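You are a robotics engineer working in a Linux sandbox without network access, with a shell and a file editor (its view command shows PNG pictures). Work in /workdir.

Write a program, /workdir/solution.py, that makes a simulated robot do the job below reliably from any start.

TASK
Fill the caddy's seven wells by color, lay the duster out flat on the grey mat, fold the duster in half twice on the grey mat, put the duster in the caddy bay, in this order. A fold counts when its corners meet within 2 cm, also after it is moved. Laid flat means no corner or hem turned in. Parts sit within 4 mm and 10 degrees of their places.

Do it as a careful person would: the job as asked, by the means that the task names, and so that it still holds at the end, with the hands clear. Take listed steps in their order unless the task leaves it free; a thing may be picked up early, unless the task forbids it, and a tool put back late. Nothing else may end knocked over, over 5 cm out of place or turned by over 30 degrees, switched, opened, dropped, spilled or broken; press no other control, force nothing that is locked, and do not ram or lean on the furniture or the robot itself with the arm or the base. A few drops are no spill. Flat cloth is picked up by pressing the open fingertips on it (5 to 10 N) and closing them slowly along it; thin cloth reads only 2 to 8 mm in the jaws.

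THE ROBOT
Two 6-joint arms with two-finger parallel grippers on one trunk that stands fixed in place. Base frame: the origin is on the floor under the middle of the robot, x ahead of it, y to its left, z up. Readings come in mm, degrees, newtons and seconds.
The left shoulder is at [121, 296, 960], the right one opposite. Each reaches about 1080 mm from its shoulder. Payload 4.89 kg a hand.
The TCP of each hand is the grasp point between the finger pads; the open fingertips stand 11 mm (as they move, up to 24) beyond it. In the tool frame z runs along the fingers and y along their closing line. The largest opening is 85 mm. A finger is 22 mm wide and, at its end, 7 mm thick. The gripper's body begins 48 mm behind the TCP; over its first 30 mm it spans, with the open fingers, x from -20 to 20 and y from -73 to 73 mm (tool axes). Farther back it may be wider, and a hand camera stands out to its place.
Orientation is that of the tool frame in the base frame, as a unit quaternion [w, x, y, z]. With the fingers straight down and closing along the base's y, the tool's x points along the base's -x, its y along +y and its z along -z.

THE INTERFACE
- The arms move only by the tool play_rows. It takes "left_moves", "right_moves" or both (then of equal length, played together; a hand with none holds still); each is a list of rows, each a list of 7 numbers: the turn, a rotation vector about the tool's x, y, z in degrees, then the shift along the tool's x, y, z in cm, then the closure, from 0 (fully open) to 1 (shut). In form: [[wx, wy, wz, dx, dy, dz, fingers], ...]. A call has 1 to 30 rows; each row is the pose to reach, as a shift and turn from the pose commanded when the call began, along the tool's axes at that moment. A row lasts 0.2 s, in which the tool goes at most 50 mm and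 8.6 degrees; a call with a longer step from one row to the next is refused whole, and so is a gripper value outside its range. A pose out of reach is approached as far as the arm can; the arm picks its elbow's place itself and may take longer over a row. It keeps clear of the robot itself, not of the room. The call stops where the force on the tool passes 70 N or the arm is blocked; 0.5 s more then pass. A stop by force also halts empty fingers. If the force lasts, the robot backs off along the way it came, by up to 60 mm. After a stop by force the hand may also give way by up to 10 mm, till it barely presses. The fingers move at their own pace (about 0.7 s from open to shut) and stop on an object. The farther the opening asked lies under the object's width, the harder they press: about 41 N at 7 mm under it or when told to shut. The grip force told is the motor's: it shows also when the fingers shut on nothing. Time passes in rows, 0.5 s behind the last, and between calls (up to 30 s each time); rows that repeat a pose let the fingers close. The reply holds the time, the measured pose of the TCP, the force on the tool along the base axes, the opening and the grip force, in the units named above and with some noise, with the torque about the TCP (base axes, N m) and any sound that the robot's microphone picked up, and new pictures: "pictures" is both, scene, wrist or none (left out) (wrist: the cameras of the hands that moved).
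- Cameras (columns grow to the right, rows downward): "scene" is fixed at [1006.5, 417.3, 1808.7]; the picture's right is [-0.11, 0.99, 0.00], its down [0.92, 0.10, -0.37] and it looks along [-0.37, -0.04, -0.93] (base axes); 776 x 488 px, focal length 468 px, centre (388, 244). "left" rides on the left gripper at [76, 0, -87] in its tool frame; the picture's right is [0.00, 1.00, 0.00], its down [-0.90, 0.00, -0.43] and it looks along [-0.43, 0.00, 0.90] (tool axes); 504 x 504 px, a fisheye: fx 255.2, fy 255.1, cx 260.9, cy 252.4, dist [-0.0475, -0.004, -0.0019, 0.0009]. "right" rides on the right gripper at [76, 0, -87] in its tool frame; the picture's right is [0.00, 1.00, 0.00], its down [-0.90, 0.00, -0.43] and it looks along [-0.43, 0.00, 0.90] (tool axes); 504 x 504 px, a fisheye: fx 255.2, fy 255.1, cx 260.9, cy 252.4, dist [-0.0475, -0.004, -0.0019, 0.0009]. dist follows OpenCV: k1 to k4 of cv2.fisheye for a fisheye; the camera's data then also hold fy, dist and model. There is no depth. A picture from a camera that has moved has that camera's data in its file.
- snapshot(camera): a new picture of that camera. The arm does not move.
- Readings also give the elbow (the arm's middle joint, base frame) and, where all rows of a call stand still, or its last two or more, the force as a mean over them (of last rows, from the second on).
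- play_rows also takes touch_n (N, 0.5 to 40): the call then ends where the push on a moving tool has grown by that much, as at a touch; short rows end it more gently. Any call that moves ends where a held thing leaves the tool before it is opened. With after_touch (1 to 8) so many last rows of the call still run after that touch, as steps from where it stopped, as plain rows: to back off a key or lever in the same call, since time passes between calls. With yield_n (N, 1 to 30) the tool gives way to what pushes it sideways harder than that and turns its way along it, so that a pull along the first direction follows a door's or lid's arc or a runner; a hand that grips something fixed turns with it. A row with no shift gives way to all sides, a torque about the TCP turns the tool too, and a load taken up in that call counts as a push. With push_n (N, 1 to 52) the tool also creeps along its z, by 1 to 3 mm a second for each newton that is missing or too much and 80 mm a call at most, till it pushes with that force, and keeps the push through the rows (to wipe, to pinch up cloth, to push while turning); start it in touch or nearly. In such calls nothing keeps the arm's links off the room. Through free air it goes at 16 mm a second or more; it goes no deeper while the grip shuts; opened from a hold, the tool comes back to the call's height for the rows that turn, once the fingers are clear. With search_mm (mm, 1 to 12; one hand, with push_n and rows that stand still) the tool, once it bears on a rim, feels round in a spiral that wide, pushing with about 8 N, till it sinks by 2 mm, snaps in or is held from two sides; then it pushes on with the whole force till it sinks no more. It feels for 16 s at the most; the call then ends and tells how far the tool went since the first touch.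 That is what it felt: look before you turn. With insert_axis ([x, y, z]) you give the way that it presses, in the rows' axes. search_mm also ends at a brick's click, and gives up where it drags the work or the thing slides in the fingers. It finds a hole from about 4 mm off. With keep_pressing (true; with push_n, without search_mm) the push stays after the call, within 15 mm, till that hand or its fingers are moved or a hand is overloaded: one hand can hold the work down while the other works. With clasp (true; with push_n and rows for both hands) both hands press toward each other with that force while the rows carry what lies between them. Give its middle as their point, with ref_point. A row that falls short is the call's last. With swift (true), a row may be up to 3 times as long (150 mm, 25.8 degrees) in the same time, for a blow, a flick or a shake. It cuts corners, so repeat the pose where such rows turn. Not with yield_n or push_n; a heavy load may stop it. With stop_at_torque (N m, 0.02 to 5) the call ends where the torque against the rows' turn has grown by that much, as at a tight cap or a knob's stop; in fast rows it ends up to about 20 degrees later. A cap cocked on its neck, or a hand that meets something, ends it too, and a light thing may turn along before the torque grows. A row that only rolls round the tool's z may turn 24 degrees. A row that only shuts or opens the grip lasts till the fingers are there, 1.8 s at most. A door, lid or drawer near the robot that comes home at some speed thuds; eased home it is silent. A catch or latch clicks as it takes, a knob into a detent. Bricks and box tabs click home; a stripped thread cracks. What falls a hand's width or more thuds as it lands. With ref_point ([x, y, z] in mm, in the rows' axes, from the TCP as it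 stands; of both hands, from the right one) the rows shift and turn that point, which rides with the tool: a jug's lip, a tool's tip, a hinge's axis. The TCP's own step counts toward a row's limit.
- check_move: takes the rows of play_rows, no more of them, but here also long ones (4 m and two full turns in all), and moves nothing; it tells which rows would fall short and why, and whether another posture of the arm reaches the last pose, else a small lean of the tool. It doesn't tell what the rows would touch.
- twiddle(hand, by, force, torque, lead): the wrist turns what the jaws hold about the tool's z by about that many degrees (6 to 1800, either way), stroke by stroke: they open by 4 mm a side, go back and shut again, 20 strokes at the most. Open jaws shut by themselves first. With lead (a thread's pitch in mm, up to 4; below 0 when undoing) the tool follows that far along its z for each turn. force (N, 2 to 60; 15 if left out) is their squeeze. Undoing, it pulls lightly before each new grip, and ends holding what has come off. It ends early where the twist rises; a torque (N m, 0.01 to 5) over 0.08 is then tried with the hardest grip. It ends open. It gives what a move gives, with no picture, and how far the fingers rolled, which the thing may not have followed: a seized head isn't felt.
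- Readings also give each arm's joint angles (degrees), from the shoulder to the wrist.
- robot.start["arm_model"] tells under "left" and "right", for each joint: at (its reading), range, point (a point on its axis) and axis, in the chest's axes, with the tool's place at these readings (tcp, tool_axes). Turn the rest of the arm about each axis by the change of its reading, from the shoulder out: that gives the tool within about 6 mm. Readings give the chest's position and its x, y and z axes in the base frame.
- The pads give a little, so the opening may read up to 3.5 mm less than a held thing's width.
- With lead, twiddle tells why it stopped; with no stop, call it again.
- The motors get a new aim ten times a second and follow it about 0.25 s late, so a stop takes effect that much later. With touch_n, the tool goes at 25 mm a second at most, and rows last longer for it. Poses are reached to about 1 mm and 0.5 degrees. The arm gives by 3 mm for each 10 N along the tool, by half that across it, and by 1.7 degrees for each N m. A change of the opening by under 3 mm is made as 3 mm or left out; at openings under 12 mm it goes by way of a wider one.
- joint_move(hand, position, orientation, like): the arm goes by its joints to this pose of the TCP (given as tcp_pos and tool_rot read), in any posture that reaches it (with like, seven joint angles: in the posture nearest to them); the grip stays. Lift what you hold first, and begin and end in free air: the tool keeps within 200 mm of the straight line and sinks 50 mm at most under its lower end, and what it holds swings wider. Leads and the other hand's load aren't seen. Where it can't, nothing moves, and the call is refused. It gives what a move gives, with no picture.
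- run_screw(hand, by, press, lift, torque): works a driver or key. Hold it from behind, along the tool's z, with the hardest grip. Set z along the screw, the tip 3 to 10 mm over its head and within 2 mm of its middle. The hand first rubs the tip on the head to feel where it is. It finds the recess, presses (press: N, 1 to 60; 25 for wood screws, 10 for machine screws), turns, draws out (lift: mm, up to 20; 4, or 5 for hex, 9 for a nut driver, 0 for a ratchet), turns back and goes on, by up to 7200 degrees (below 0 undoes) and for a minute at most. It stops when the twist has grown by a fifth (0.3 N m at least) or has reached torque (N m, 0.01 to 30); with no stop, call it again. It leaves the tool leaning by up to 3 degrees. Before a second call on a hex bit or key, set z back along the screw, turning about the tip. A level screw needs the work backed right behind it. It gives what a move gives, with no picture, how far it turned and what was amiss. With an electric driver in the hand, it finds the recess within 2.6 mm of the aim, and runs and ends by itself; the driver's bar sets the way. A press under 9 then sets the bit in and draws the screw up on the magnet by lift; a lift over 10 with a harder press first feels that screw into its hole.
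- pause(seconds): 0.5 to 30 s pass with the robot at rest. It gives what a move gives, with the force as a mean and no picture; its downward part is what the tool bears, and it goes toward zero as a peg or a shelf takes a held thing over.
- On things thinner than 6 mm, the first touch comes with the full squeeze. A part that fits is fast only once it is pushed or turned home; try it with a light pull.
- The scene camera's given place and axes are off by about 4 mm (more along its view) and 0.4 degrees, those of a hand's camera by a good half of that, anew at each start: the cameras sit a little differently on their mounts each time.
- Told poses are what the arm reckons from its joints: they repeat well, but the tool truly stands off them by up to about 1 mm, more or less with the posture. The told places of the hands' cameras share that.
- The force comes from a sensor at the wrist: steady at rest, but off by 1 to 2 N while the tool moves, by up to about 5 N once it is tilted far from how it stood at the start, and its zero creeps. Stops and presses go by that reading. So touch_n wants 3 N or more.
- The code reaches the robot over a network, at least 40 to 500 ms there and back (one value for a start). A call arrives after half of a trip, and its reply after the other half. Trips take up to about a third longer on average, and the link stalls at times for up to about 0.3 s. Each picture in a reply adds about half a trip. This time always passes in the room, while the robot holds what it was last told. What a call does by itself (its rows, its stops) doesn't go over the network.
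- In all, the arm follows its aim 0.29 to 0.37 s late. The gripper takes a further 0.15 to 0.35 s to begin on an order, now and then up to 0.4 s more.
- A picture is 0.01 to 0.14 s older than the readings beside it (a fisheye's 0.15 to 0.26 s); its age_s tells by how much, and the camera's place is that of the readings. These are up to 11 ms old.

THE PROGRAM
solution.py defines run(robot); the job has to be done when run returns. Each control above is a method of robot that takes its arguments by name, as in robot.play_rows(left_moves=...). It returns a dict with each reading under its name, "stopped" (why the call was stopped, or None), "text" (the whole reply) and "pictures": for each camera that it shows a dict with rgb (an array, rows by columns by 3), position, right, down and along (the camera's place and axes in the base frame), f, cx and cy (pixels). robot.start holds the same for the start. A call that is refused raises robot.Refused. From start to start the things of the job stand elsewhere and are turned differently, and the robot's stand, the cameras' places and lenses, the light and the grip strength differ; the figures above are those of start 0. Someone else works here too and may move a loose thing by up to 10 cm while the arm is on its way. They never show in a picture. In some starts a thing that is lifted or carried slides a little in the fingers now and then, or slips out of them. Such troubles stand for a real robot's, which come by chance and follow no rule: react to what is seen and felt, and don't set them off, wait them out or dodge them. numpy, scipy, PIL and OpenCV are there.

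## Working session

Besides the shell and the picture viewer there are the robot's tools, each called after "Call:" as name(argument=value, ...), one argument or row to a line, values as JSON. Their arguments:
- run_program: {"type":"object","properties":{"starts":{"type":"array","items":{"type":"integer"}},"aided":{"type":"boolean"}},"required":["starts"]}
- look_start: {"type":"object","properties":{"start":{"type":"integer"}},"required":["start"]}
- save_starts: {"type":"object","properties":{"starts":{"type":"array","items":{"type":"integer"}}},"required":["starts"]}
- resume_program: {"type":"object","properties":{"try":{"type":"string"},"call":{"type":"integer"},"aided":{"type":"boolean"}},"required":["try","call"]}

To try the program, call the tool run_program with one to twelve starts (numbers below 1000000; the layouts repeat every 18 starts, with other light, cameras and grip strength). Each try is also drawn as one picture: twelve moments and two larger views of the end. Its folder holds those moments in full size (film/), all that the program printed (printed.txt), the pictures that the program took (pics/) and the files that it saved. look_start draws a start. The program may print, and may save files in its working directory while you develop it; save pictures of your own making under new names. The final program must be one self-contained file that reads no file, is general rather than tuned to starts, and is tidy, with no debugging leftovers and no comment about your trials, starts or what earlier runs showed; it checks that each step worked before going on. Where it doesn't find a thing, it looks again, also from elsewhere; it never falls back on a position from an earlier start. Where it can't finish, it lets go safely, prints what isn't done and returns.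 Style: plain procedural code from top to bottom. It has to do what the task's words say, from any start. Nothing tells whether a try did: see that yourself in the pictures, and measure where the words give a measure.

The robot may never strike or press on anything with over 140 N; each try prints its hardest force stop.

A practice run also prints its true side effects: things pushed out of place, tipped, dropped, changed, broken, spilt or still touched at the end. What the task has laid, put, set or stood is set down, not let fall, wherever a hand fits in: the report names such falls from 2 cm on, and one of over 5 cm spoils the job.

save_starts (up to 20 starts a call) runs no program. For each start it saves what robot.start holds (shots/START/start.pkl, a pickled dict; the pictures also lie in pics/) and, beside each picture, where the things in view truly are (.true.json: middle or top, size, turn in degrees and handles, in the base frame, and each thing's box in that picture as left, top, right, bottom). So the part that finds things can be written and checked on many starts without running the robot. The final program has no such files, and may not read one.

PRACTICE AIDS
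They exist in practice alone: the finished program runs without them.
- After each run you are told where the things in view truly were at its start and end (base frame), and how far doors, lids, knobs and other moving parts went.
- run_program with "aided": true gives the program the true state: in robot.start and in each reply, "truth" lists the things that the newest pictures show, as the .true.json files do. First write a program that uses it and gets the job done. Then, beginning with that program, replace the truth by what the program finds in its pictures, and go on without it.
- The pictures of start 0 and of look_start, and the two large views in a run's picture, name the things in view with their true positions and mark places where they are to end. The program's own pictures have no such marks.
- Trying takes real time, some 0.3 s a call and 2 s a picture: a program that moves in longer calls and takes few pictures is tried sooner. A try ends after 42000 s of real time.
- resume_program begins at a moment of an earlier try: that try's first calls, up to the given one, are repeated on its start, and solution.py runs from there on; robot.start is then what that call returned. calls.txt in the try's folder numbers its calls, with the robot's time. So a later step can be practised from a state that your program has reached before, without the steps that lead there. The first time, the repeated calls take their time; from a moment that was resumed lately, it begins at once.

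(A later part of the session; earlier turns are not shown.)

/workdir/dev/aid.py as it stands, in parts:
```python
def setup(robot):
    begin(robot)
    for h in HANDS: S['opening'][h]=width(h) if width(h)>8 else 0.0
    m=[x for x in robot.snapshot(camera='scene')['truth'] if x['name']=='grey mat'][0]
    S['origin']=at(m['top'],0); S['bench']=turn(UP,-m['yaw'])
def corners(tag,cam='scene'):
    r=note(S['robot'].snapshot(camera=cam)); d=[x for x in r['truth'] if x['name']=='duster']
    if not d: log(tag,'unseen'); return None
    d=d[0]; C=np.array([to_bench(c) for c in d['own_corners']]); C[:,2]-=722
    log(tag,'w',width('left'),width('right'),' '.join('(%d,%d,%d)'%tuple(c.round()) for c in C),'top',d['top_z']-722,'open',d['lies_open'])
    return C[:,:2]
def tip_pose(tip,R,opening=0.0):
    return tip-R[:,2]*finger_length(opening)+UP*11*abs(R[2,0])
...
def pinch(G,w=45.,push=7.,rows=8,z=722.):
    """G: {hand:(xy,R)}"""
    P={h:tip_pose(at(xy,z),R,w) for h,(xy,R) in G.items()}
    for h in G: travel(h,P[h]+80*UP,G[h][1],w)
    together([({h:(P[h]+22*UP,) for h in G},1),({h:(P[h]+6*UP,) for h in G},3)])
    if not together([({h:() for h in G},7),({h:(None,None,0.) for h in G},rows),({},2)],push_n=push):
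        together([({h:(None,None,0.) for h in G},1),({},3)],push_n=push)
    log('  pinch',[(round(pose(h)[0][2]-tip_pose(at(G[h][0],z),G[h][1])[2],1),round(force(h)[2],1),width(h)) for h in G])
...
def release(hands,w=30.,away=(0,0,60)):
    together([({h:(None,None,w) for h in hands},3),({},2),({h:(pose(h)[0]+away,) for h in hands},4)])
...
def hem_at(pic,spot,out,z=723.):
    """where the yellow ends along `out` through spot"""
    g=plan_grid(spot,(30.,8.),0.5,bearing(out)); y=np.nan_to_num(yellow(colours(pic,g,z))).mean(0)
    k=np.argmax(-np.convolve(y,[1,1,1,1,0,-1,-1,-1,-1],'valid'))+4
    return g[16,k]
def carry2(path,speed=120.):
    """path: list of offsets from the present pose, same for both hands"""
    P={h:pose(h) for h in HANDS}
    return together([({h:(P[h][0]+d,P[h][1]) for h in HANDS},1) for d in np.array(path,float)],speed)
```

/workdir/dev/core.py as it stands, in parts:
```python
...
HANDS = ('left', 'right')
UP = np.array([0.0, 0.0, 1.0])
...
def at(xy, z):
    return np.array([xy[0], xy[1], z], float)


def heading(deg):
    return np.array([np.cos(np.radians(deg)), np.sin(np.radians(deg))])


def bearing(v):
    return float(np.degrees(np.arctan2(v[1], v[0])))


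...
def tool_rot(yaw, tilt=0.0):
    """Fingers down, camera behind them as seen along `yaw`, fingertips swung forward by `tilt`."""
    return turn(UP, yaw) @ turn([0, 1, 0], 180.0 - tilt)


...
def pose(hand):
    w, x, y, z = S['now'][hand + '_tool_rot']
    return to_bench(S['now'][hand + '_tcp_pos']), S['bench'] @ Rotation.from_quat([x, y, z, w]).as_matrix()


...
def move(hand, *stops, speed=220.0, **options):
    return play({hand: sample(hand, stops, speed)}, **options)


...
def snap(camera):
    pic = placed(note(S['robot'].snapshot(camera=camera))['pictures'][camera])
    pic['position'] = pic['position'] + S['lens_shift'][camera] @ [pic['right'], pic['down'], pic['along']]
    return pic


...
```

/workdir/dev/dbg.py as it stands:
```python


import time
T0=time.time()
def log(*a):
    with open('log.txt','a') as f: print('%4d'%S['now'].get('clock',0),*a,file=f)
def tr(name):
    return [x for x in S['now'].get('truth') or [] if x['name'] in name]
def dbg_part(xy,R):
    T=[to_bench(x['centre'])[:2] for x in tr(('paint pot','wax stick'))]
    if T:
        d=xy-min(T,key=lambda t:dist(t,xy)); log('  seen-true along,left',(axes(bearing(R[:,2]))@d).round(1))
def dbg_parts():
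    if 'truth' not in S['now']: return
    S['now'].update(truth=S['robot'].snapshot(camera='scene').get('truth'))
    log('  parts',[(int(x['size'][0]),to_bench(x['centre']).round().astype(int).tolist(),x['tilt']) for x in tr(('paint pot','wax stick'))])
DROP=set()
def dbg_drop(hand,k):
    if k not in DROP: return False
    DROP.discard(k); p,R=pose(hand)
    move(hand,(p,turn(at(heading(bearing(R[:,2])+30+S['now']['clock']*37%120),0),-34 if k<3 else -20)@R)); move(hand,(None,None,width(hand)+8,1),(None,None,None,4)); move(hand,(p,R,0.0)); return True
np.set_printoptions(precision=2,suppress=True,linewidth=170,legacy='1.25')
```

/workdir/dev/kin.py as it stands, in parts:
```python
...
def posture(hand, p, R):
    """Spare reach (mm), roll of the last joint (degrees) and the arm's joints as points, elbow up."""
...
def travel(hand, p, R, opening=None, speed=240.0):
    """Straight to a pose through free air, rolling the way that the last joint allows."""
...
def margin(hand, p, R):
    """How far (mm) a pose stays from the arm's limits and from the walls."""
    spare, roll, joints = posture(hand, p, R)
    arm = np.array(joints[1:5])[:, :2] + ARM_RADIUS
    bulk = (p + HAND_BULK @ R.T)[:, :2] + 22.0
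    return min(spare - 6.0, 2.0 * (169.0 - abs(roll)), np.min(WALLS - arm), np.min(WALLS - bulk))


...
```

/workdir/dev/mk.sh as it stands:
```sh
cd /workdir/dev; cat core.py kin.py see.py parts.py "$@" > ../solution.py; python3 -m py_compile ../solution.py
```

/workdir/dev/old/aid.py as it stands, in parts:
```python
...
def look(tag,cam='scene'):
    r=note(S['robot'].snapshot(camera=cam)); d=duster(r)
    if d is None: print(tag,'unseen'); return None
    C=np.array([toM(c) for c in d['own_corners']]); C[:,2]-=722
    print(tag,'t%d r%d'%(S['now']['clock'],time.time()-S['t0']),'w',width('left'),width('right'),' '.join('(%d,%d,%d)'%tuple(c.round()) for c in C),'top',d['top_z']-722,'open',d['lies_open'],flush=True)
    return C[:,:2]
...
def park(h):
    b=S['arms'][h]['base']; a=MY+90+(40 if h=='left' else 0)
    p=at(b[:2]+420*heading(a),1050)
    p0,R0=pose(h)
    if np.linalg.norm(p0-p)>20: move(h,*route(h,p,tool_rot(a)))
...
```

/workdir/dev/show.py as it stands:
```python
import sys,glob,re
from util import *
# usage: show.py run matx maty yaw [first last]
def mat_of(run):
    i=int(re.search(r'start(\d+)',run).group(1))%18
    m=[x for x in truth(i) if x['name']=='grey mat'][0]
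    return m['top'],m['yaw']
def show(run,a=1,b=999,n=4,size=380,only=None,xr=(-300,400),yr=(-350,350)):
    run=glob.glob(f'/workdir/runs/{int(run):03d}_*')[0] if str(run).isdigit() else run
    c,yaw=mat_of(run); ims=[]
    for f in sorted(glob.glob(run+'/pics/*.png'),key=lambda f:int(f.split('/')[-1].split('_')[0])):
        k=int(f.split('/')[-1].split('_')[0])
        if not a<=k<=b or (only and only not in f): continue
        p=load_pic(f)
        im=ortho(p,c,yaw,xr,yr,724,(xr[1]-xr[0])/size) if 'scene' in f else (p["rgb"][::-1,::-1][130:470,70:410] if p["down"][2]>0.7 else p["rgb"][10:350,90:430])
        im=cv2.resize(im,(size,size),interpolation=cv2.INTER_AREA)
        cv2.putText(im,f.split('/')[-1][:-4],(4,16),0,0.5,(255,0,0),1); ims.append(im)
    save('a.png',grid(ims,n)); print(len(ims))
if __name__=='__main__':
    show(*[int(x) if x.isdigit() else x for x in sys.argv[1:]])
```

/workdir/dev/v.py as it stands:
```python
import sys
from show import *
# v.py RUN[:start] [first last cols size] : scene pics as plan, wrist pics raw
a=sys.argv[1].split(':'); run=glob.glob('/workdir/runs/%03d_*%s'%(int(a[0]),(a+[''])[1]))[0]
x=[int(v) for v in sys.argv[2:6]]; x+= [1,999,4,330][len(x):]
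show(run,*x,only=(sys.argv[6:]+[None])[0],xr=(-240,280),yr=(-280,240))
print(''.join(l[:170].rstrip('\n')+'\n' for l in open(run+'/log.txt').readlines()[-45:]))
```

Call:
resume_program(
  try="035_start3",
  call=40,
  aided=true,
)

```text
start 3: the program ran to its end; ended at 123 s after 9 calls; force stops 0; side effects: none; picture: runs/036_start3/film.png
truly, at the start (base frame, mm): paint pot middle [931.0, -249.0, 746.0], turned -151.0 degrees; paint pot middle [926.0, -325.0, 746.0], turned 73.0 degrees; paint pot middle [1018.0, -252.0, 746.0], turned 13.0 degrees; wax stick middle [869.0, -263.0, 745.0], turned -116.0 degrees; wax stick middle [827.0, -264.0, 745.0], turned -18.0 degrees; wax stick middle [1026.0, -364.0, 745.0], turned 45.0 degrees; wax stick middle [830.0, -346.0, 745.0], turned -105.0 degrees; duster middle [654.0, -272.0, 735.0], its own corners [[638.0, -208.0, 721.0], [557.0, -256.0, 721.0], [773.0, -309.0, 721.0], [727.0, -180.0, 722.0]], 32% lying open; grey mat top [798.0, 25.0, 722.0], turned -90.0 degrees; caddy bay top [686.0, -483.0, 726.0], turned -90.0 degrees; touch-up caddy middle [748.0, -483.0, 738.0], turned -90.0 degrees
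truly, at the end (base frame, mm): paint pot middle [931.0, -249.0, 746.0], turned -151.0 degrees; paint pot middle [926.0, -325.0, 746.0], turned 73.0 degrees; paint pot middle [1018.0, -252.0, 746.0], turned 13.0 degrees; wax stick middle [869.0, -263.0, 745.0], turned -116.0 degrees; wax stick middle [827.0, -264.0, 745.0], turned -18.0 degrees; wax stick middle [1026.0, -364.0, 745.0], turned 45.0 degrees; wax stick middle [830.0, -346.0, 745.0], turned -105.0 degrees; duster middle [759.0, 26.0, 725.0], its own corners [[684.0, 168.0, 723.0], [694.0, -112.0, 726.0], [692.0, -124.0, 726.0], [684.0, 163.0, 723.0]], 48% lying open; grey mat top [798.0, 25.0, 722.0], turned -90.0 degrees; caddy bay top [686.0, -483.0, 726.0], turned -90.0 degrees; work shorts middle [768.0, 380.0, 746.0], its own corners (two of the hem, then the upper outer ends) [[845.0, 352.0, 721.0], [668.0, 344.0, 721.0], [779.0, 384.0, 741.0], [789.0, 355.0, 748.0]], the middle of its top edge [840.0, 339.0, 744.0], 21% lying open
```

```bash
cd /workdir/dev; python3 v.py 36 56 999 4 330; tail -1 ../runs/036_start3/calls.txt
```

```text
6
 117 pressed [-0.58  3.53  0.4 ] [-2.2 -0.7  3.2]
 119 slid w 29.6 45.2 (-143,-114,1) (136,-105,3) (149,-107,4) (-138,-114,1) top 15.0 open 0.48
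 122 lifted w 29.6 45.2 (-143,-114,1) (137,-104,4) (149,-106,4) (-138,-114,1) top 15.0 open 0.48
 122 [   0.73 -105.5 ]

49 122.7 s snapshot
```

View /workdir/my/a.png

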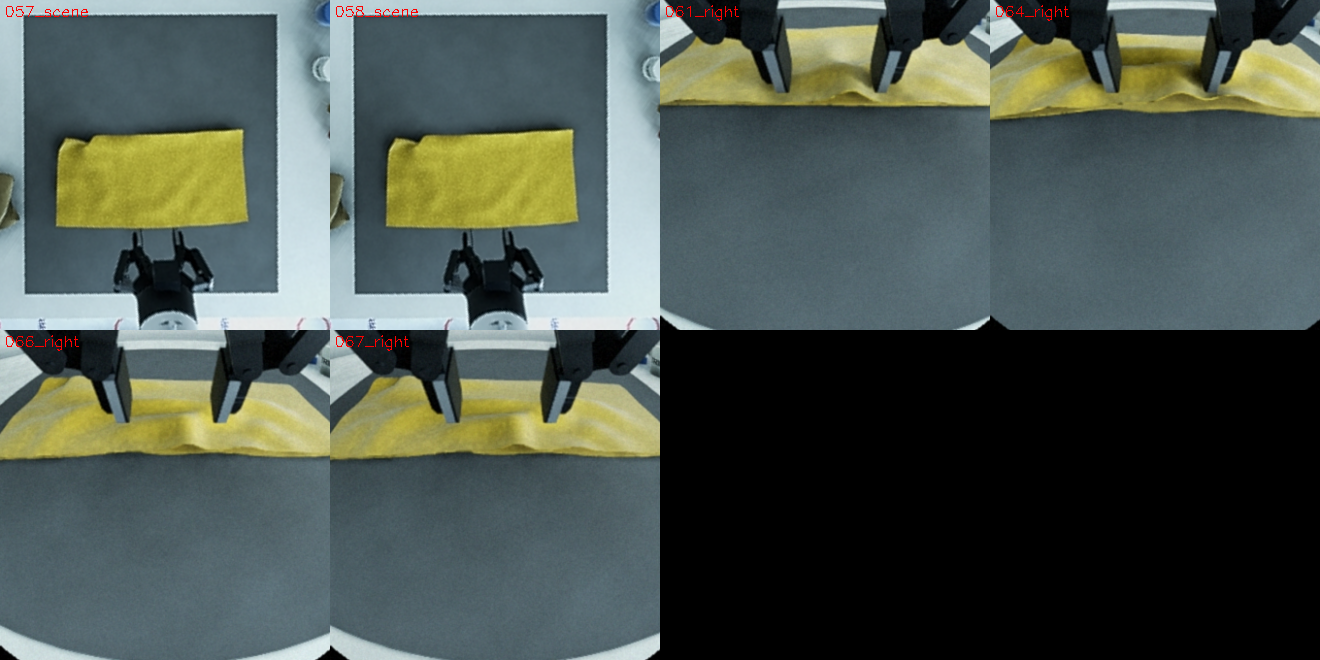

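```bash
cd /workdir/dev; cat > e1.py <<'EOF'


def run(robot):
    setup(robot)
    f=heading(91.); N=np.array([0.9,-115.5]); O=np.array([-2.6,32.5]); h='right'
    R=tool_rot(bearing(f),30.)
    pinch({h:(N+f*(8+9.5),R)},45.,8.)
    corners('pinched',h)
    p=pose(h)[0]; move(h,(p+25*UP,R,None,3),(None,None,None,3)); corners('25',h)
    move(h,(p+60*UP,R,None,3),(None,None,None,3)); corners('60',h)
EOF
sh mk.sh dbg.py aid.py e1.py
```

```text
(no output)
```

Call:
resume_program(
  try="035_start3",
  call=40,
  aided=true,
)

```text
start 3: the program ran to its end; ended at 131 s after 9 calls; force stops 0; side effects: tu cloth is still touched; picture: runs/037_start3/film.png
truly, at the start (base frame, mm): paint pot middle [931.0, -249.0, 746.0], turned -151.0 degrees; paint pot middle [926.0, -325.0, 746.0], turned 73.0 degrees; paint pot middle [1018.0, -252.0, 746.0], turned 13.0 degrees; wax stick middle [869.0, -263.0, 745.0], turned -116.0 degrees; wax stick middle [827.0, -264.0, 745.0], turned -18.0 degrees; wax stick middle [1026.0, -364.0, 745.0], turned 45.0 degrees; wax stick middle [830.0, -346.0, 745.0], turned -105.0 degrees; duster middle [654.0, -272.0, 735.0], its own corners [[638.0, -208.0, 721.0], [557.0, -256.0, 721.0], [773.0, -309.0, 721.0], [727.0, -180.0, 722.0]], 32% lying open; grey mat top [798.0, 25.0, 722.0], turned -90.0 degrees; caddy bay top [686.0, -483.0, 726.0], turned -90.0 degrees; touch-up caddy middle [748.0, -483.0, 738.0], turned -90.0 degrees
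truly, at the end (base frame, mm): paint pot middle [931.0, -249.0, 746.0], turned -151.0 degrees; paint pot middle [926.0, -325.0, 746.0], turned 73.0 degrees; paint pot middle [1018.0, -252.0, 746.0], turned 13.0 degrees; wax stick middle [869.0, -263.0, 745.0], turned -116.0 degrees; wax stick middle [827.0, -264.0, 745.0], turned -18.0 degrees; wax stick middle [1026.0, -364.0, 745.0], turned 45.0 degrees; wax stick middle [830.0, -346.0, 745.0], turned -105.0 degrees; duster middle [748.0, 25.0, 732.0], its own corners [[653.0, 129.0, 723.0], [666.0, -72.0, 723.0], [693.0, -127.0, 727.0], [685.0, 164.0, 728.0]], 49% lying open; grey mat top [798.0, 25.0, 722.0], turned -90.0 degrees; caddy bay top [686.0, -483.0, 726.0], turned -90.0 degrees; work shorts middle [768.0, 380.0, 746.0], its own corners (two of the hem, then the upper outer ends) [[845.0, 352.0, 721.0], [668.0, 344.0, 721.0], [779.0, 384.0, 741.0], [789.0, 355.0, 748.0]], the middle of its top edge [840.0, 339.0, 744.0], 21% lying open
```

```bash
cd /workdir/dev; python3 v.py 37 58 999 3 440; tail -1 ../runs/037_start3/calls.txt
```

```text
5
 125   pinch [(1.9, 9.1, 6.5)]
 125 pinched w 29.6 6.5 (-129,-127,1) (123,-119,3) (152,-105,4) (-139,-113,6) top 19.0 open 0.49
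 128 25 w 29.6 2.1 (-128,-128,1) (123,-119,4) (152,-105,4) (-139,-113,6) top 36.0 open 0.49
 130 60 w 29.6 2.1 (-104,-145,1) (97,-132,1) (152,-105,5) (-139,-113,6) top 76.0 open 0.49

49 130.5 s snapshot
```

View /workdir/my/a.png

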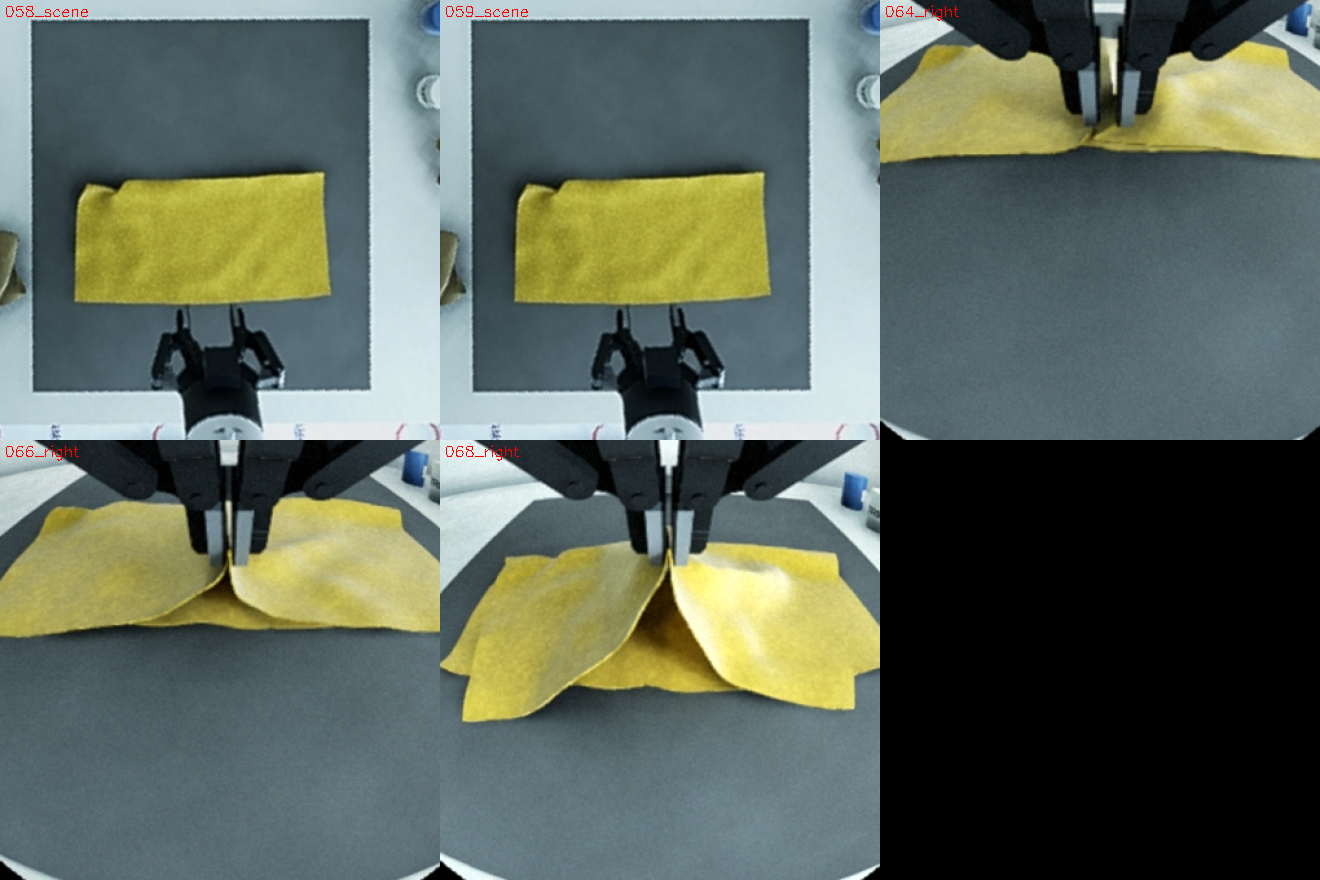

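```bash
cd /workdir/dev; cat > e1.py <<'EOF'


def run(robot):
    setup(robot)
    f=heading(91.); N=np.array([0.9,-115.5]); O=np.array([-2.6,32.5]); h='right'
    R=tool_rot(bearing(f),30.)
    Ro=tool_rot(bearing(f)+180,0.)
    if margin('left',tip_pose(at(O,722),Ro),Ro)<0: Ro=tool_rot(bearing(f),0.)
    log(posture('left',tip_pose(at(O,722),Ro),Ro)[:2])
    pinch({'left':(O-f*10,Ro),h:(N+f*(8+9.5),R)},45.,8.)
    corners('pinched',h)
    carry2([(0,0,50)]); corners('50',h)
    carry2([(-50,-20,50)]); corners('100',h)
    carry2([(-50,-20,65)]); corners('165',h); snap('left')
    carry2([(30,0,-40),(170,0,-150)]); corners('down',h)
    release(HANDS)
    for h in HANDS[::-1]: park(h)
    corners('end')
EOF
sh mk.sh dbg.py aid.py e1.py
```

```text
(no output)
```

Call:
resume_program(
  try="035_start3",
  call=40,
  aided=true,
)

```text
start 3: the program ran to its end; ended at 156 s after 20 calls; force stops 0; side effects: none; picture: runs/038_start3/film.png
truly, at the start (base frame, mm): paint pot middle [931.0, -249.0, 746.0], turned -151.0 degrees; paint pot middle [926.0, -325.0, 746.0], turned 73.0 degrees; paint pot middle [1018.0, -252.0, 746.0], turned 13.0 degrees; wax stick middle [869.0, -263.0, 745.0], turned -116.0 degrees; wax stick middle [827.0, -264.0, 745.0], turned -18.0 degrees; wax stick middle [1026.0, -364.0, 745.0], turned 45.0 degrees; wax stick middle [830.0, -346.0, 745.0], turned -105.0 degrees; duster middle [654.0, -272.0, 735.0], its own corners [[638.0, -208.0, 721.0], [557.0, -256.0, 721.0], [773.0, -309.0, 721.0], [727.0, -180.0, 722.0]], 32% lying open; grey mat top [798.0, 25.0, 722.0], turned -90.0 degrees; caddy bay top [686.0, -483.0, 726.0], turned -90.0 degrees; touch-up caddy middle [748.0, -483.0, 738.0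], turned -90.0 degrees
truly, at the end (base frame, mm): paint pot middle [931.0, -249.0, 746.0], turned -151.0 degrees; paint pot middle [926.0, -325.0, 746.0], turned 73.0 degrees; paint pot middle [1018.0, -252.0, 746.0], turned 13.0 degrees; wax stick middle [869.0, -263.0, 745.0], turned -116.0 degrees; wax stick middle [827.0, -264.0, 745.0], turned -18.0 degrees; wax stick middle [1026.0, -364.0, 745.0], turned 45.0 degrees; wax stick middle [830.0, -346.0, 745.0], turned -105.0 degrees; duster middle [743.0, 32.0, 730.0], its own corners [[653.0, 94.0, 723.0], [647.0, 72.0, 723.0], [768.0, 45.0, 723.0], [772.0, 138.0, 730.0]], 32% lying open; grey mat top [798.0, 25.0, 722.0], turned -90.0 degrees; caddy bay top [686.0, -483.0, 726.0], turned -90.0 degrees; touch-up caddy middle [748.0, -483.0, 738.0], turned -90.0 degrees
```

```bash
cd /workdir/dev; python3 v.py 38 58 999 4 330; tail -1 ../runs/038_start3/calls.txt
```

```text
9
 112 (62.244735190869164, -160.93327948346865)
 132   pinch [(1.6, 8.3, 7.6), (1.7, 10.3, 5.5)]
 132 pinched w 7.6 5.5 (-129,-118,1) (126,-105,4) (152,-101,6) (-138,-114,3) top 44.0 open 0.43
 134 50 w 2.1 1.5 (-121,-113,1) (104,-115,4) (145,-97,5) (-134,-107,5) top 60.0 open 0.44
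 136 100 w 2.1 1.5 (-128,-124,1) (18,-132,1) (89,-74,7) (-133,-107,5) top 109.0 open 0.34
 138 165 w 2.1 1.5 (-106,-140,23) (-91,-150,38) (-24,-34,5) (-116,-71,5) top 174.0 open 0.14
 142 down w 2.1 1.5 (-65,-146,1) (-47,-151,1) (-20,-30,1) (-114,-27,4) top 37.0 open 0.3
 155 end w 30.0 29.6 (-69,-145,1) (-47,-151,1) (-20,-30,1) (-113,-26,8) top 34.0 open 0.32

60 156.0 s snapshot
```

View /workdir/my/a.png

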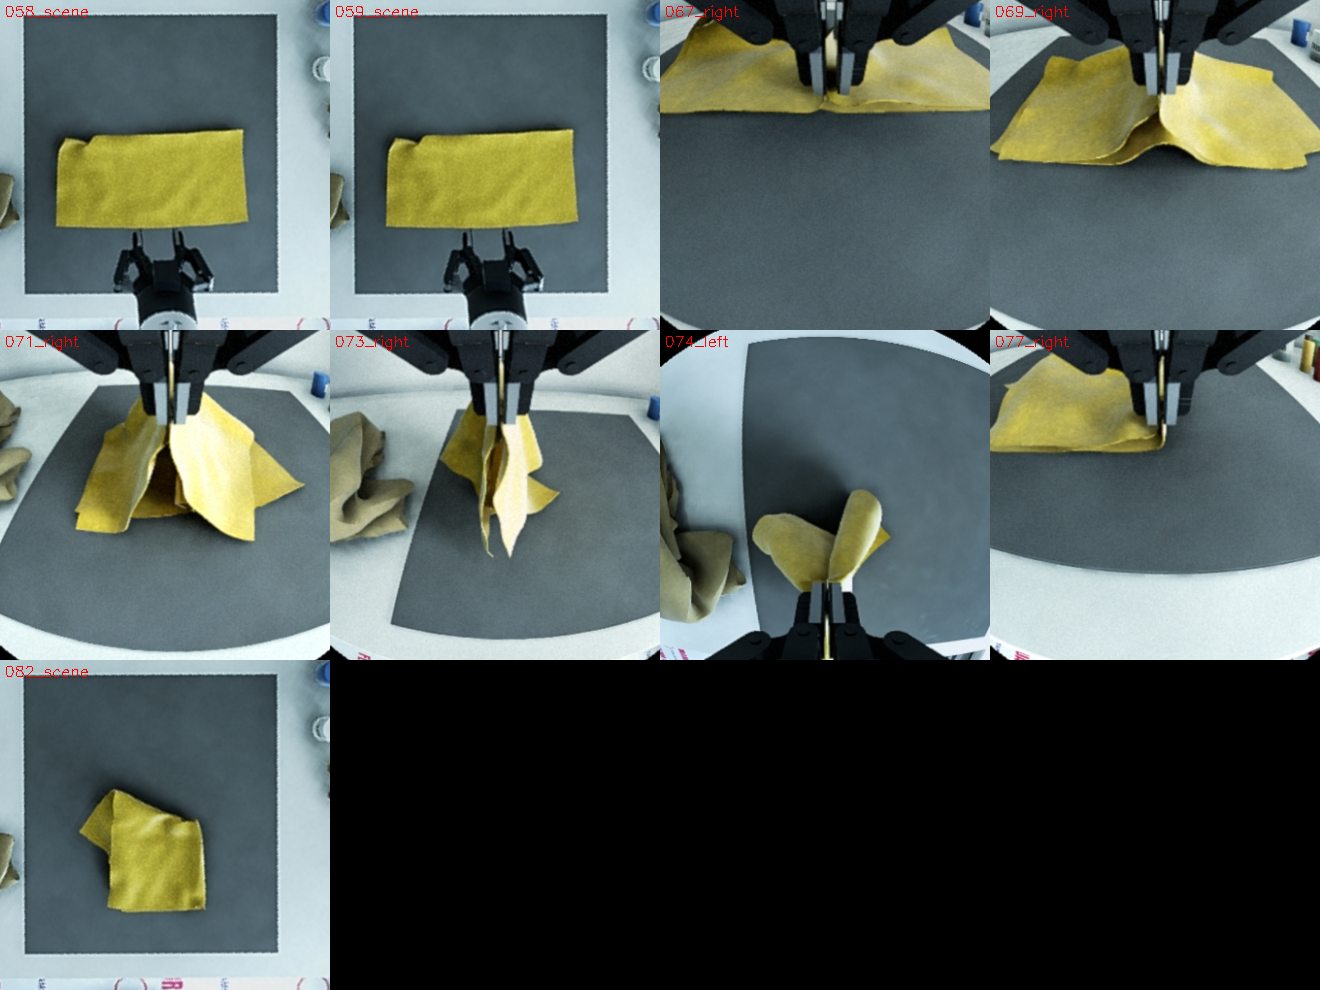

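```bash
cd /workdir/dev; cat > e1.py <<'EOF'


def run(robot):
    setup(robot)
    f=heading(91.); N=np.array([0.9,-115.5]); O=np.array([-2.6,32.5]); h='right'
    R=tool_rot(bearing(f),30.)
    Ro=tool_rot(bearing(f)+180,0.)
    travel(h,tip_pose(at(N-f*10,722+45),R,70),R,70.)
    pinch({'left':(O-f*10,Ro)},50.,8.)
    corners('pinched',h)
    p=pose('left')[0]
    for z in (25,50,70,90,110):
        move('left',(p+at(-f*(139-np.sqrt(139**2-z*z)),z),Ro,None,3),(None,None,None,2)); corners(z,h)
EOF
sh mk.sh dbg.py aid.py e1.py
```

```text
(no output)
```

Call:
resume_program(
  try="035_start3",
  call=40,
  aided=true,
)

```text
start 3: the program ran to its end; ended at 140 s after 17 calls; force stops 0; side effects: tu cloth is still touched; picture: runs/039_start3/film.png
truly, at the start (base frame, mm): paint pot middle [931.0, -249.0, 746.0], turned -151.0 degrees; paint pot middle [926.0, -325.0, 746.0], turned 73.0 degrees; paint pot middle [1018.0, -252.0, 746.0], turned 13.0 degrees; wax stick middle [869.0, -263.0, 745.0], turned -116.0 degrees; wax stick middle [827.0, -264.0, 745.0], turned -18.0 degrees; wax stick middle [1026.0, -364.0, 745.0], turned 45.0 degrees; wax stick middle [830.0, -346.0, 745.0], turned -105.0 degrees; duster middle [654.0, -272.0, 735.0], its own corners [[638.0, -208.0, 721.0], [557.0, -256.0, 721.0], [773.0, -309.0, 721.0], [727.0, -180.0, 722.0]], 32% lying open; grey mat top [798.0, 25.0, 722.0], turned -90.0 degrees; caddy bay top [686.0, -483.0, 726.0], turned -90.0 degrees; touch-up caddy middle [748.0, -483.0, 738.0], turned -90.0 degrees
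truly, at the end (base frame, mm): paint pot middle [931.0, -249.0, 746.0], turned -151.0 degrees; paint pot middle [926.0, -325.0, 746.0], turned 73.0 degrees; paint pot middle [1018.0, -252.0, 746.0], turned 13.0 degrees; wax stick middle [869.0, -263.0, 745.0], turned -116.0 degrees; wax stick middle [827.0, -264.0, 745.0], turned -18.0 degrees; wax stick middle [1026.0, -364.0, 745.0], turned 45.0 degrees; wax stick middle [830.0, -346.0, 745.0], turned -105.0 degrees; duster middle [744.0, 23.0, 765.0], its own corners [[699.0, 115.0, 724.0], [717.0, -77.0, 726.0], [730.0, -109.0, 731.0], [713.0, 145.0, 730.0]], 32% lying open; grey mat top [798.0, 25.0, 722.0], turned -90.0 degrees; caddy bay top [686.0, -483.0, 726.0], turned -90.0 degrees; work shorts middle [768.0, 380.0, 746.0], its own corners (two of the hem, then the upper outer ends) [[845.0, 352.0, 721.0], [668.0, 344.0, 721.0], [779.0, 384.0, 741.0], [789.0, 355.0, 748.0]], the middle of its top edge [840.0, 339.0, 744.0], 21% lying open
```

```bash
cd /workdir/dev; python3 v.py 39 60 999 3 330; tail -1 ../runs/039_start3/calls.txt
```

```text
6
 129   pinch [(1.6, 8.7, 7.6)]
 129 pinched w 7.6 69.9 (-135,-106,2) (132,-96,4) (152,-101,7) (-145,-108,4) top 31.0 open 0.44
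 131 25 w 2.1 69.9 (-134,-107,2) (131,-96,5) (151,-99,8) (-145,-108,4) top 39.0 open 0.48
 133 50 w 2.1 69.9 (-125,-101,2) (126,-92,5) (149,-94,8) (-140,-101,5) top 68.0 open 0.45
 135 70 w 2.1 69.9 (-118,-99,2) (120,-87,4) (146,-86,8) (-137,-97,5) top 87.0 open 0.42
 137 90 w 2.1 69.9 (-108,-96,3) (113,-81,4) (141,-76,9) (-132,-90,8) top 107.0 open 0.37
 139 110 w 2.1 69.9 (-90,-99,2) (102,-81,4) (134,-68,9) (-120,-85,8) top 126.0 open 0.32

57 140.0 s snapshot
```

View /workdir/my/a.png

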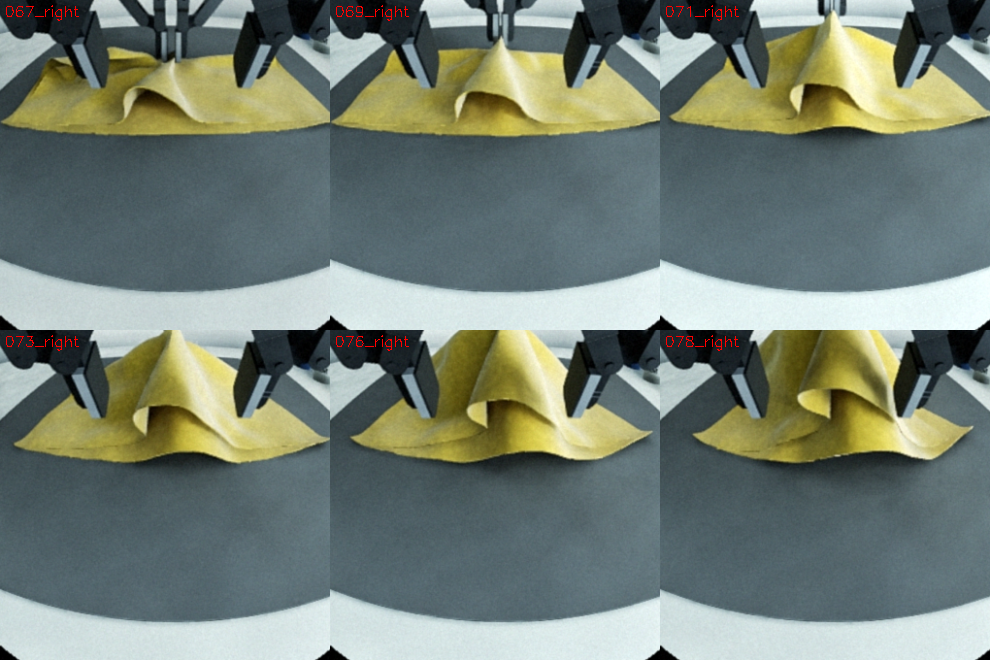

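```bash
cd /workdir/dev; cat > e1.py <<'EOF'


def run(robot):
    setup(robot)
    f=heading(91.); N=np.array([0.9,-115.5]); O=np.array([-2.6,32.5]); h='right'
    R=tool_rot(bearing(f),30.)
    N=hem_at(snap(h),N,-f); log(N)
    P=tip_pose(at(N+f*(6+9.5),722),R,60.)
    move(h,(P+22*UP,R,60.),(P+6*UP,R,60.,3)); snap(h)
    if not move(h,(None,None,None,7),(None,None,0.,10),(None,None,None,2),push_n=8.): move(h,(None,None,0.,4),push_n=8.)
    corners('pinched',h)
    carry2([(0,0,50)]); corners('50',h)
    carry2([(-50,-20,50)]); corners('100',h)
    carry2([(-50,-20,65)]); corners('165',h); snap('left')
    carry2([(30,0,-40),(170,0,-150)]); corners('down',h)
    release(HANDS)
    for h in HANDS[::-1]: park(h)
    corners('end')
EOF
sh mk.sh dbg.py aid.py e1.py; sed -n 41,50p ../runs/039_start3/calls.txt
```

```text
41 112.8 s snapshot
42 114.5 s play_rows
43 121.3 s play_rows
44 122.3 s play_rows
45 124.0 s play_rows
46 129.6 s play_rows
47 129.8 s snapshot
48 131.7 s play_rows
49 131.8 s snapshot
50 133.7 s play_rows
```

Call:
resume_program(
  try="039_start3",
  call=49,
  aided=true,
)

```text
start 3: the program ran to its end; ended at 169 s after 19 calls; force stops 0; side effects: none; picture: runs/040_start3/film.png
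truly, at the start (base frame, mm): paint pot middle [931.0, -249.0, 746.0], turned -151.0 degrees; paint pot middle [926.0, -325.0, 746.0], turned 73.0 degrees; paint pot middle [1018.0, -252.0, 746.0], turned 13.0 degrees; wax stick middle [869.0, -263.0, 745.0], turned -116.0 degrees; wax stick middle [827.0, -264.0, 745.0], turned -18.0 degrees; wax stick middle [1026.0, -364.0, 745.0], turned 45.0 degrees; wax stick middle [830.0, -346.0, 745.0], turned -105.0 degrees; duster middle [654.0, -272.0, 735.0], its own corners [[638.0, -208.0, 721.0], [557.0, -256.0, 721.0], [773.0, -309.0, 721.0], [727.0, -180.0, 722.0]], 32% lying open; grey mat top [798.0, 25.0, 722.0], turned -90.0 degrees; caddy bay top [686.0, -483.0, 726.0], turned -90.0 degrees; touch-up caddy middle [748.0, -483.0, 738.0], turned -90.0 degrees
truly, at the end (base frame, mm): paint pot middle [931.0, -249.0, 746.0], turned -151.0 degrees; paint pot middle [926.0, -325.0, 746.0], turned 73.0 degrees; paint pot middle [1018.0, -252.0, 746.0], turned 13.0 degrees; wax stick middle [869.0, -263.0, 745.0], turned -116.0 degrees; wax stick middle [827.0, -264.0, 745.0], turned -18.0 degrees; wax stick middle [1026.0, -364.0, 745.0], turned 45.0 degrees; wax stick middle [830.0, -346.0, 745.0], turned -105.0 degrees; duster middle [715.0, -1.0, 727.0], its own corners [[633.0, 55.0, 724.0], [649.0, 42.0, 723.0], [642.0, 68.0, 723.0], [642.0, 69.0, 733.0]], 27% lying open; grey mat top [798.0, 25.0, 722.0], turned -90.0 degrees; caddy bay top [686.0, -483.0, 726.0], turned -90.0 degrees; touch-up caddy middle [748.0, -483.0, 738.0], turned -90.0 degrees
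```

```bash
cd /workdir/dev; python3 v.py 40 70 999 5 260; tail -1 ../runs/040_start3/calls.txt
```

```text
11
 131 [   0.93 -117.5 ]
 145 pinched w 2.1 6.1 (-100,-127,1) (105,-112,3) (124,-119,5) (-116,-125,5) top 43.0 open 0.43
 148 50 w 2.1 2.9 (-85,-121,1) (85,-112,5) (105,-118,8) (-102,-118,5) top 89.0 open 0.36
 150 100 w 2.1 2.9 (-91,-128,2) (-3,-125,8) (15,-131,3) (-108,-123,2) top 138.0 open 0.2
 151 165 w 2.1 2.9 (-100,-143,58) (-83,-141,61) (-71,-148,43) (-104,-137,42) top 203.0 open 0.09
 155 down w 2.1 2.9 (-30,-165,2) (-17,-149,1) (-43,-156,1) (-44,-156,11) top 53.0 open 0.22
 169 end w 30.0 30.0 (-30,-165,2) (-17,-149,1) (-43,-156,1) (-44,-156,11) top 25.0 open 0.27

68 169.2 s snapshot
```

View /workdir/my/a.png

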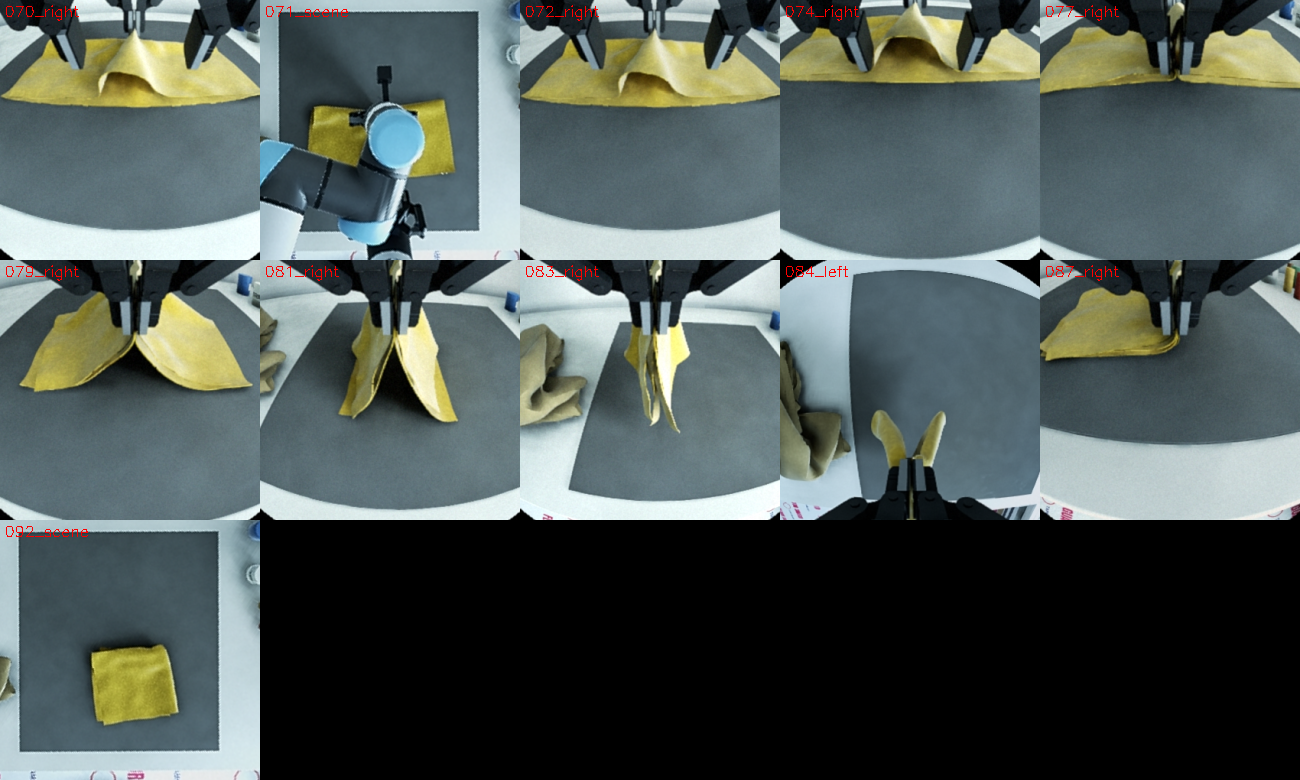

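```bash
cd /workdir/dev; cat > e1.py <<'EOF'


def run(robot):
    setup(robot)
    f=heading(91.); N=np.array([0.9,-117.]); O=np.array([-2.6,32.5]); h='right'
    R=tool_rot(bearing(f),30.)
    Ro=tool_rot(bearing(f)+180,0.)
    travel(h,tip_pose(at(N-f*10,722+45),R,70),R,70.)
    travel('left',tip_pose(at(O-f*50,722+40),Ro,70),Ro,70.)
    O=hem_at(look('left'),O,f,728.); log(O)
    pinch({'left':(O+f*3,Ro)},50.,8.)
    corners('pinched',h); snap('left')
    p=pose('left')[0]
    for z in (25,50):
        move('left',(p+at(-f*(139-np.sqrt(139**2-z*z)),z),Ro,None,3),(None,None,None,2)); corners(z,h)
    snap('left')
EOF
sh mk.sh dbg.py aid.py e1.py
```

```text
(no output)
```

Call:
resume_program(
  try="035_start3",
  call=40,
  aided=true,
)

```text
start 3: the program ran to its end; ended at 140 s after 16 calls; force stops 0; side effects: none; picture: runs/041_start3/film.png
truly, at the start (base frame, mm): paint pot middle [931.0, -249.0, 746.0], turned -151.0 degrees; paint pot middle [926.0, -325.0, 746.0], turned 73.0 degrees; paint pot middle [1018.0, -252.0, 746.0], turned 13.0 degrees; wax stick middle [869.0, -263.0, 745.0], turned -116.0 degrees; wax stick middle [827.0, -264.0, 745.0], turned -18.0 degrees; wax stick middle [1026.0, -364.0, 745.0], turned 45.0 degrees; wax stick middle [830.0, -346.0, 745.0], turned -105.0 degrees; duster middle [654.0, -272.0, 735.0], its own corners [[638.0, -208.0, 721.0], [557.0, -256.0, 721.0], [773.0, -309.0, 721.0], [727.0, -180.0, 722.0]], 32% lying open; grey mat top [798.0, 25.0, 722.0], turned -90.0 degrees; caddy bay top [686.0, -483.0, 726.0], turned -90.0 degrees; touch-up caddy middle [748.0, -483.0, 738.0], turned -90.0 degrees
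truly, at the end (base frame, mm): paint pot middle [931.0, -249.0, 746.0], turned -151.0 degrees; paint pot middle [926.0, -325.0, 746.0], turned 73.0 degrees; paint pot middle [1018.0, -252.0, 746.0], turned 13.0 degrees; wax stick middle [869.0, -263.0, 745.0], turned -116.0 degrees; wax stick middle [827.0, -264.0, 745.0], turned -18.0 degrees; wax stick middle [1026.0, -364.0, 745.0], turned 45.0 degrees; wax stick middle [830.0, -346.0, 745.0], turned -105.0 degrees; duster middle [764.0, 27.0, 726.0], its own corners [[697.0, 162.0, 724.0], [711.0, -107.0, 726.0], [704.0, -126.0, 730.0], [695.0, 170.0, 725.0]], 47% lying open; grey mat top [798.0, 25.0, 722.0], turned -90.0 degrees; caddy bay top [686.0, -483.0, 726.0], turned -90.0 degrees; work shorts middle [768.0, 380.0, 746.0], its own corners (two of the hem, then the upper outer ends) [[845.0, 352.0, 721.0], [668.0, 344.0, 721.0], [779.0, 384.0, 741.0], [789.0, 355.0, 748.0]], the middle of its top edge [840.0, 339.0, 744.0], 21% lying open
```

```bash
cd /workdir/dev; python3 v.py 41 60 999 3 330; tail -9 ../runs/041_start3/calls.txt | tr '\n' ' '
```

```text
6
 123 [-2.63 34.5 ]
 135   pinch [(1.3, 8.4, 5.5)]
 135 pinched w 5.5 69.9 (-136,-101,2) (132,-87,4) (151,-94,8) (-144,-103,4) top 46.0 open 0.45
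 137 SHORT stopped in row 5 (left hand): the held thing left the tool; the comman []
 137 25 w 0.0 69.9 (-137,-101,2) (132,-87,4) (151,-94,8) (-145,-103,3) top 31.0 open 0.46
 139 50 w 0.0 69.9 (-137,-101,2) (132,-87,4) (151,-94,8) (-145,-103,3) top 29.0 open 0.47

48 126.6 s play_rows 49 135.8 s play_rows 50 136.0 s snapshot 51 136.2 s snapshot 52 137.6 s play_rows 53 137.8 s snapshot 54 139.7 s play_rows 55 139.8 s snapshot 56 140.1 s snapshot 
```

View /workdir/my/a.png

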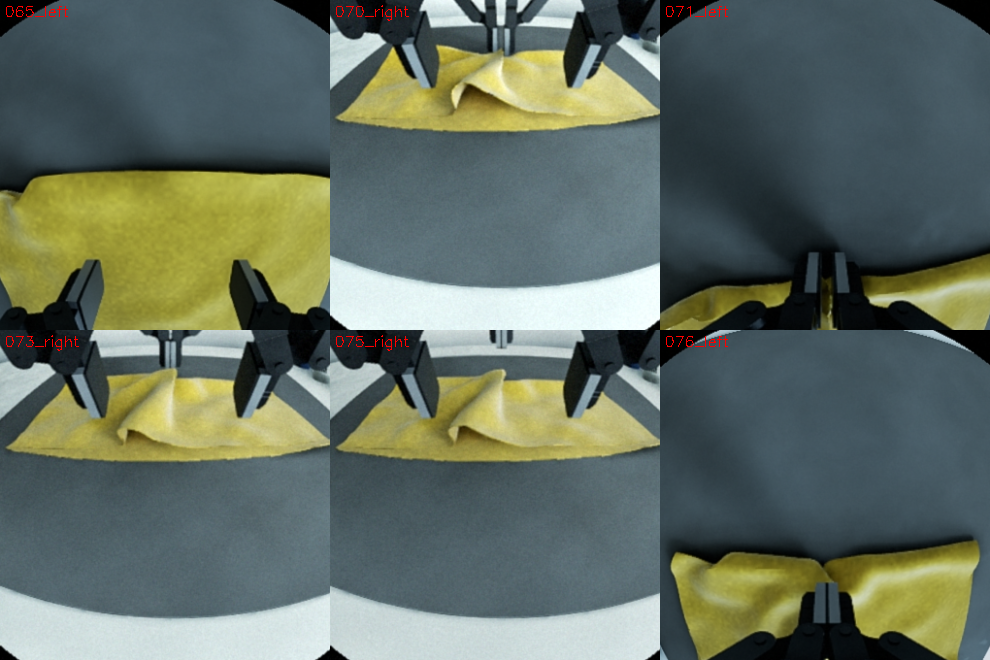

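```bash
cd /workdir/dev; cat >> aid.py <<'EOF'
def shut(h,rows=8,push=8.):
    if not move(h,(None,None,None,5),(None,None,0.,rows),(None,None,None,2),push_n=push): move(h,(None,None,0.,4),push_n=push)
EOF
cat > e1.py <<'EOF'


def run(robot):
    setup(robot)
    f=heading(91.); N=np.array([0.9,-117.]); O=np.array([-2.6,34.5]); h='right'; g='left'
    R=tool_rot(bearing(f),30.)
    Ro=tool_rot(bearing(f)+180,0.)
    travel(h,tip_pose(at(N,722+25),R,60),R,60.)
    P=tip_pose(at(O-f*36,722),Ro,70)
    travel(g,P+50*UP,Ro,70.); move(g,(P+20*UP,),(P+6*UP,None,None,3)); move(g,(None,None,None,6),push_n=5.)
    corners('pressed',h); log(hem_at(snap(h),N,-f))
    move(g,(pose(g)[0]+at(f*14,0),None,None,5),(None,None,None,2),push_n=5.)
    corners('slid',h); N=hem_at(snap(h),N,-f); log(N)
    Pn=tip_pose(at(N+f*(6+9.5),722),R,60.)
    move(h,(Pn+15*UP,R,60.),(Pn+6*UP,R,60.,3)); move(h,(None,None,None,6),push_n=8.); snap(h)
    move(g,(pose(g)[0]-at(f*8,0),None,None,4),(None,None,None,2),push_n=5.); move(g,(P+50*UP,))
    corners('back',h)
    shut(h,10); corners('N shut',h)
    move(h,(pose(h)[0]+30*UP,None,None,3),(None,None,None,2)); corners('N up',h); snap(g)
EOF
sh mk.sh dbg.py aid.py e1.py
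```

```text
(no output)
```

Call:
resume_program(
  try="035_start3",
  call=40,
  aided=true,
)

```text
start 3: the program ran to its end; ended at 144 s after 22 calls; force stops 0; side effects: tu cloth is still touched; picture: runs/042_start3/film.png
truly, at the start (base frame, mm): paint pot middle [931.0, -249.0, 746.0], turned -151.0 degrees; paint pot middle [926.0, -325.0, 746.0], turned 73.0 degrees; paint pot middle [1018.0, -252.0, 746.0], turned 13.0 degrees; wax stick middle [869.0, -263.0, 745.0], turned -116.0 degrees; wax stick middle [827.0, -264.0, 745.0], turned -18.0 degrees; wax stick middle [1026.0, -364.0, 745.0], turned 45.0 degrees; wax stick middle [830.0, -346.0, 745.0], turned -105.0 degrees; duster middle [654.0, -272.0, 735.0], its own corners [[638.0, -208.0, 721.0], [557.0, -256.0, 721.0], [773.0, -309.0, 721.0], [727.0, -180.0, 722.0]], 32% lying open; grey mat top [798.0, 25.0, 722.0], turned -90.0 degrees; caddy bay top [686.0, -483.0, 726.0], turned -90.0 degrees; touch-up caddy middle [748.0, -483.0, 738.0], turned -90.0 degrees
truly, at the end (base frame, mm): paint pot middle [931.0, -249.0, 746.0], turned -151.0 degrees; paint pot middle [926.0, -325.0, 746.0], turned 73.0 degrees; paint pot middle [1018.0, -252.0, 746.0], turned 13.0 degrees; wax stick middle [869.0, -263.0, 745.0], turned -116.0 degrees; wax stick middle [827.0, -264.0, 745.0], turned -18.0 degrees; wax stick middle [1026.0, -364.0, 745.0], turned 45.0 degrees; wax stick middle [830.0, -346.0, 745.0], turned -105.0 degrees; duster middle [752.0, 27.0, 730.0], its own corners [[676.0, 150.0, 724.0], [677.0, -84.0, 727.0], [672.0, -95.0, 729.0], [669.0, 144.0, 725.0]], 46% lying open; grey mat top [798.0, 25.0, 722.0], turned -90.0 degrees; caddy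 bay top [686.0, -483.0, 726.0], turned -90.0 degrees; work shorts middle [768.0, 380.0, 746.0], its own corners (two of the hem, then the upper outer ends) [[845.0, 352.0, 721.0], [668.0, 344.0, 721.0], [779.0, 384.0, 741.0], [789.0, 355.0, 748.0]], the middle of its top edge [840.0, 339.0, 744.0], 21% lying open
```

```bash
cd /workdir/dev; python3 v.py 42 60 999 5 264; tail -9 ../runs/042_start3/calls.txt | tr '\n' ' '
```

```text
9
 125 pressed w 71.2 60.0 (-149,-112,1) (146,-104,4) (152,-105,4) (-146,-112,1) top 16.0 open 0.5
 125 [   0.9 -117. ]
 128 slid w 70.5 60.0 (-145,-103,3) (141,-99,4) (152,-105,5) (-146,-111,4) top 23.0 open 0.5
 128 [   0.89 -116.5 ]
 136 back w 69.9 61.2 (-147,-102,2) (140,-100,3) (152,-105,5) (-146,-111,4) top 23.0 open 0.5
 141 N shut w 69.9 10.4 (-127,-120,1) (116,-119,4) (125,-125,4) (-119,-129,4) top 30.0 open 0.47
 143 N up w 69.9 10.1 (-125,-122,2) (109,-121,5) (120,-126,7) (-119,-129,3) top 49.0 open 0.46

54 132.8 s snapshot 55 134.9 s play_rows 56 136.1 s play_rows 57 136.2 s snapshot 58 141.3 s play_rows 59 141.5 s snapshot 60 143.3 s play_rows 61 143.5 s snapshot 62 143.8 s snapshot 
```

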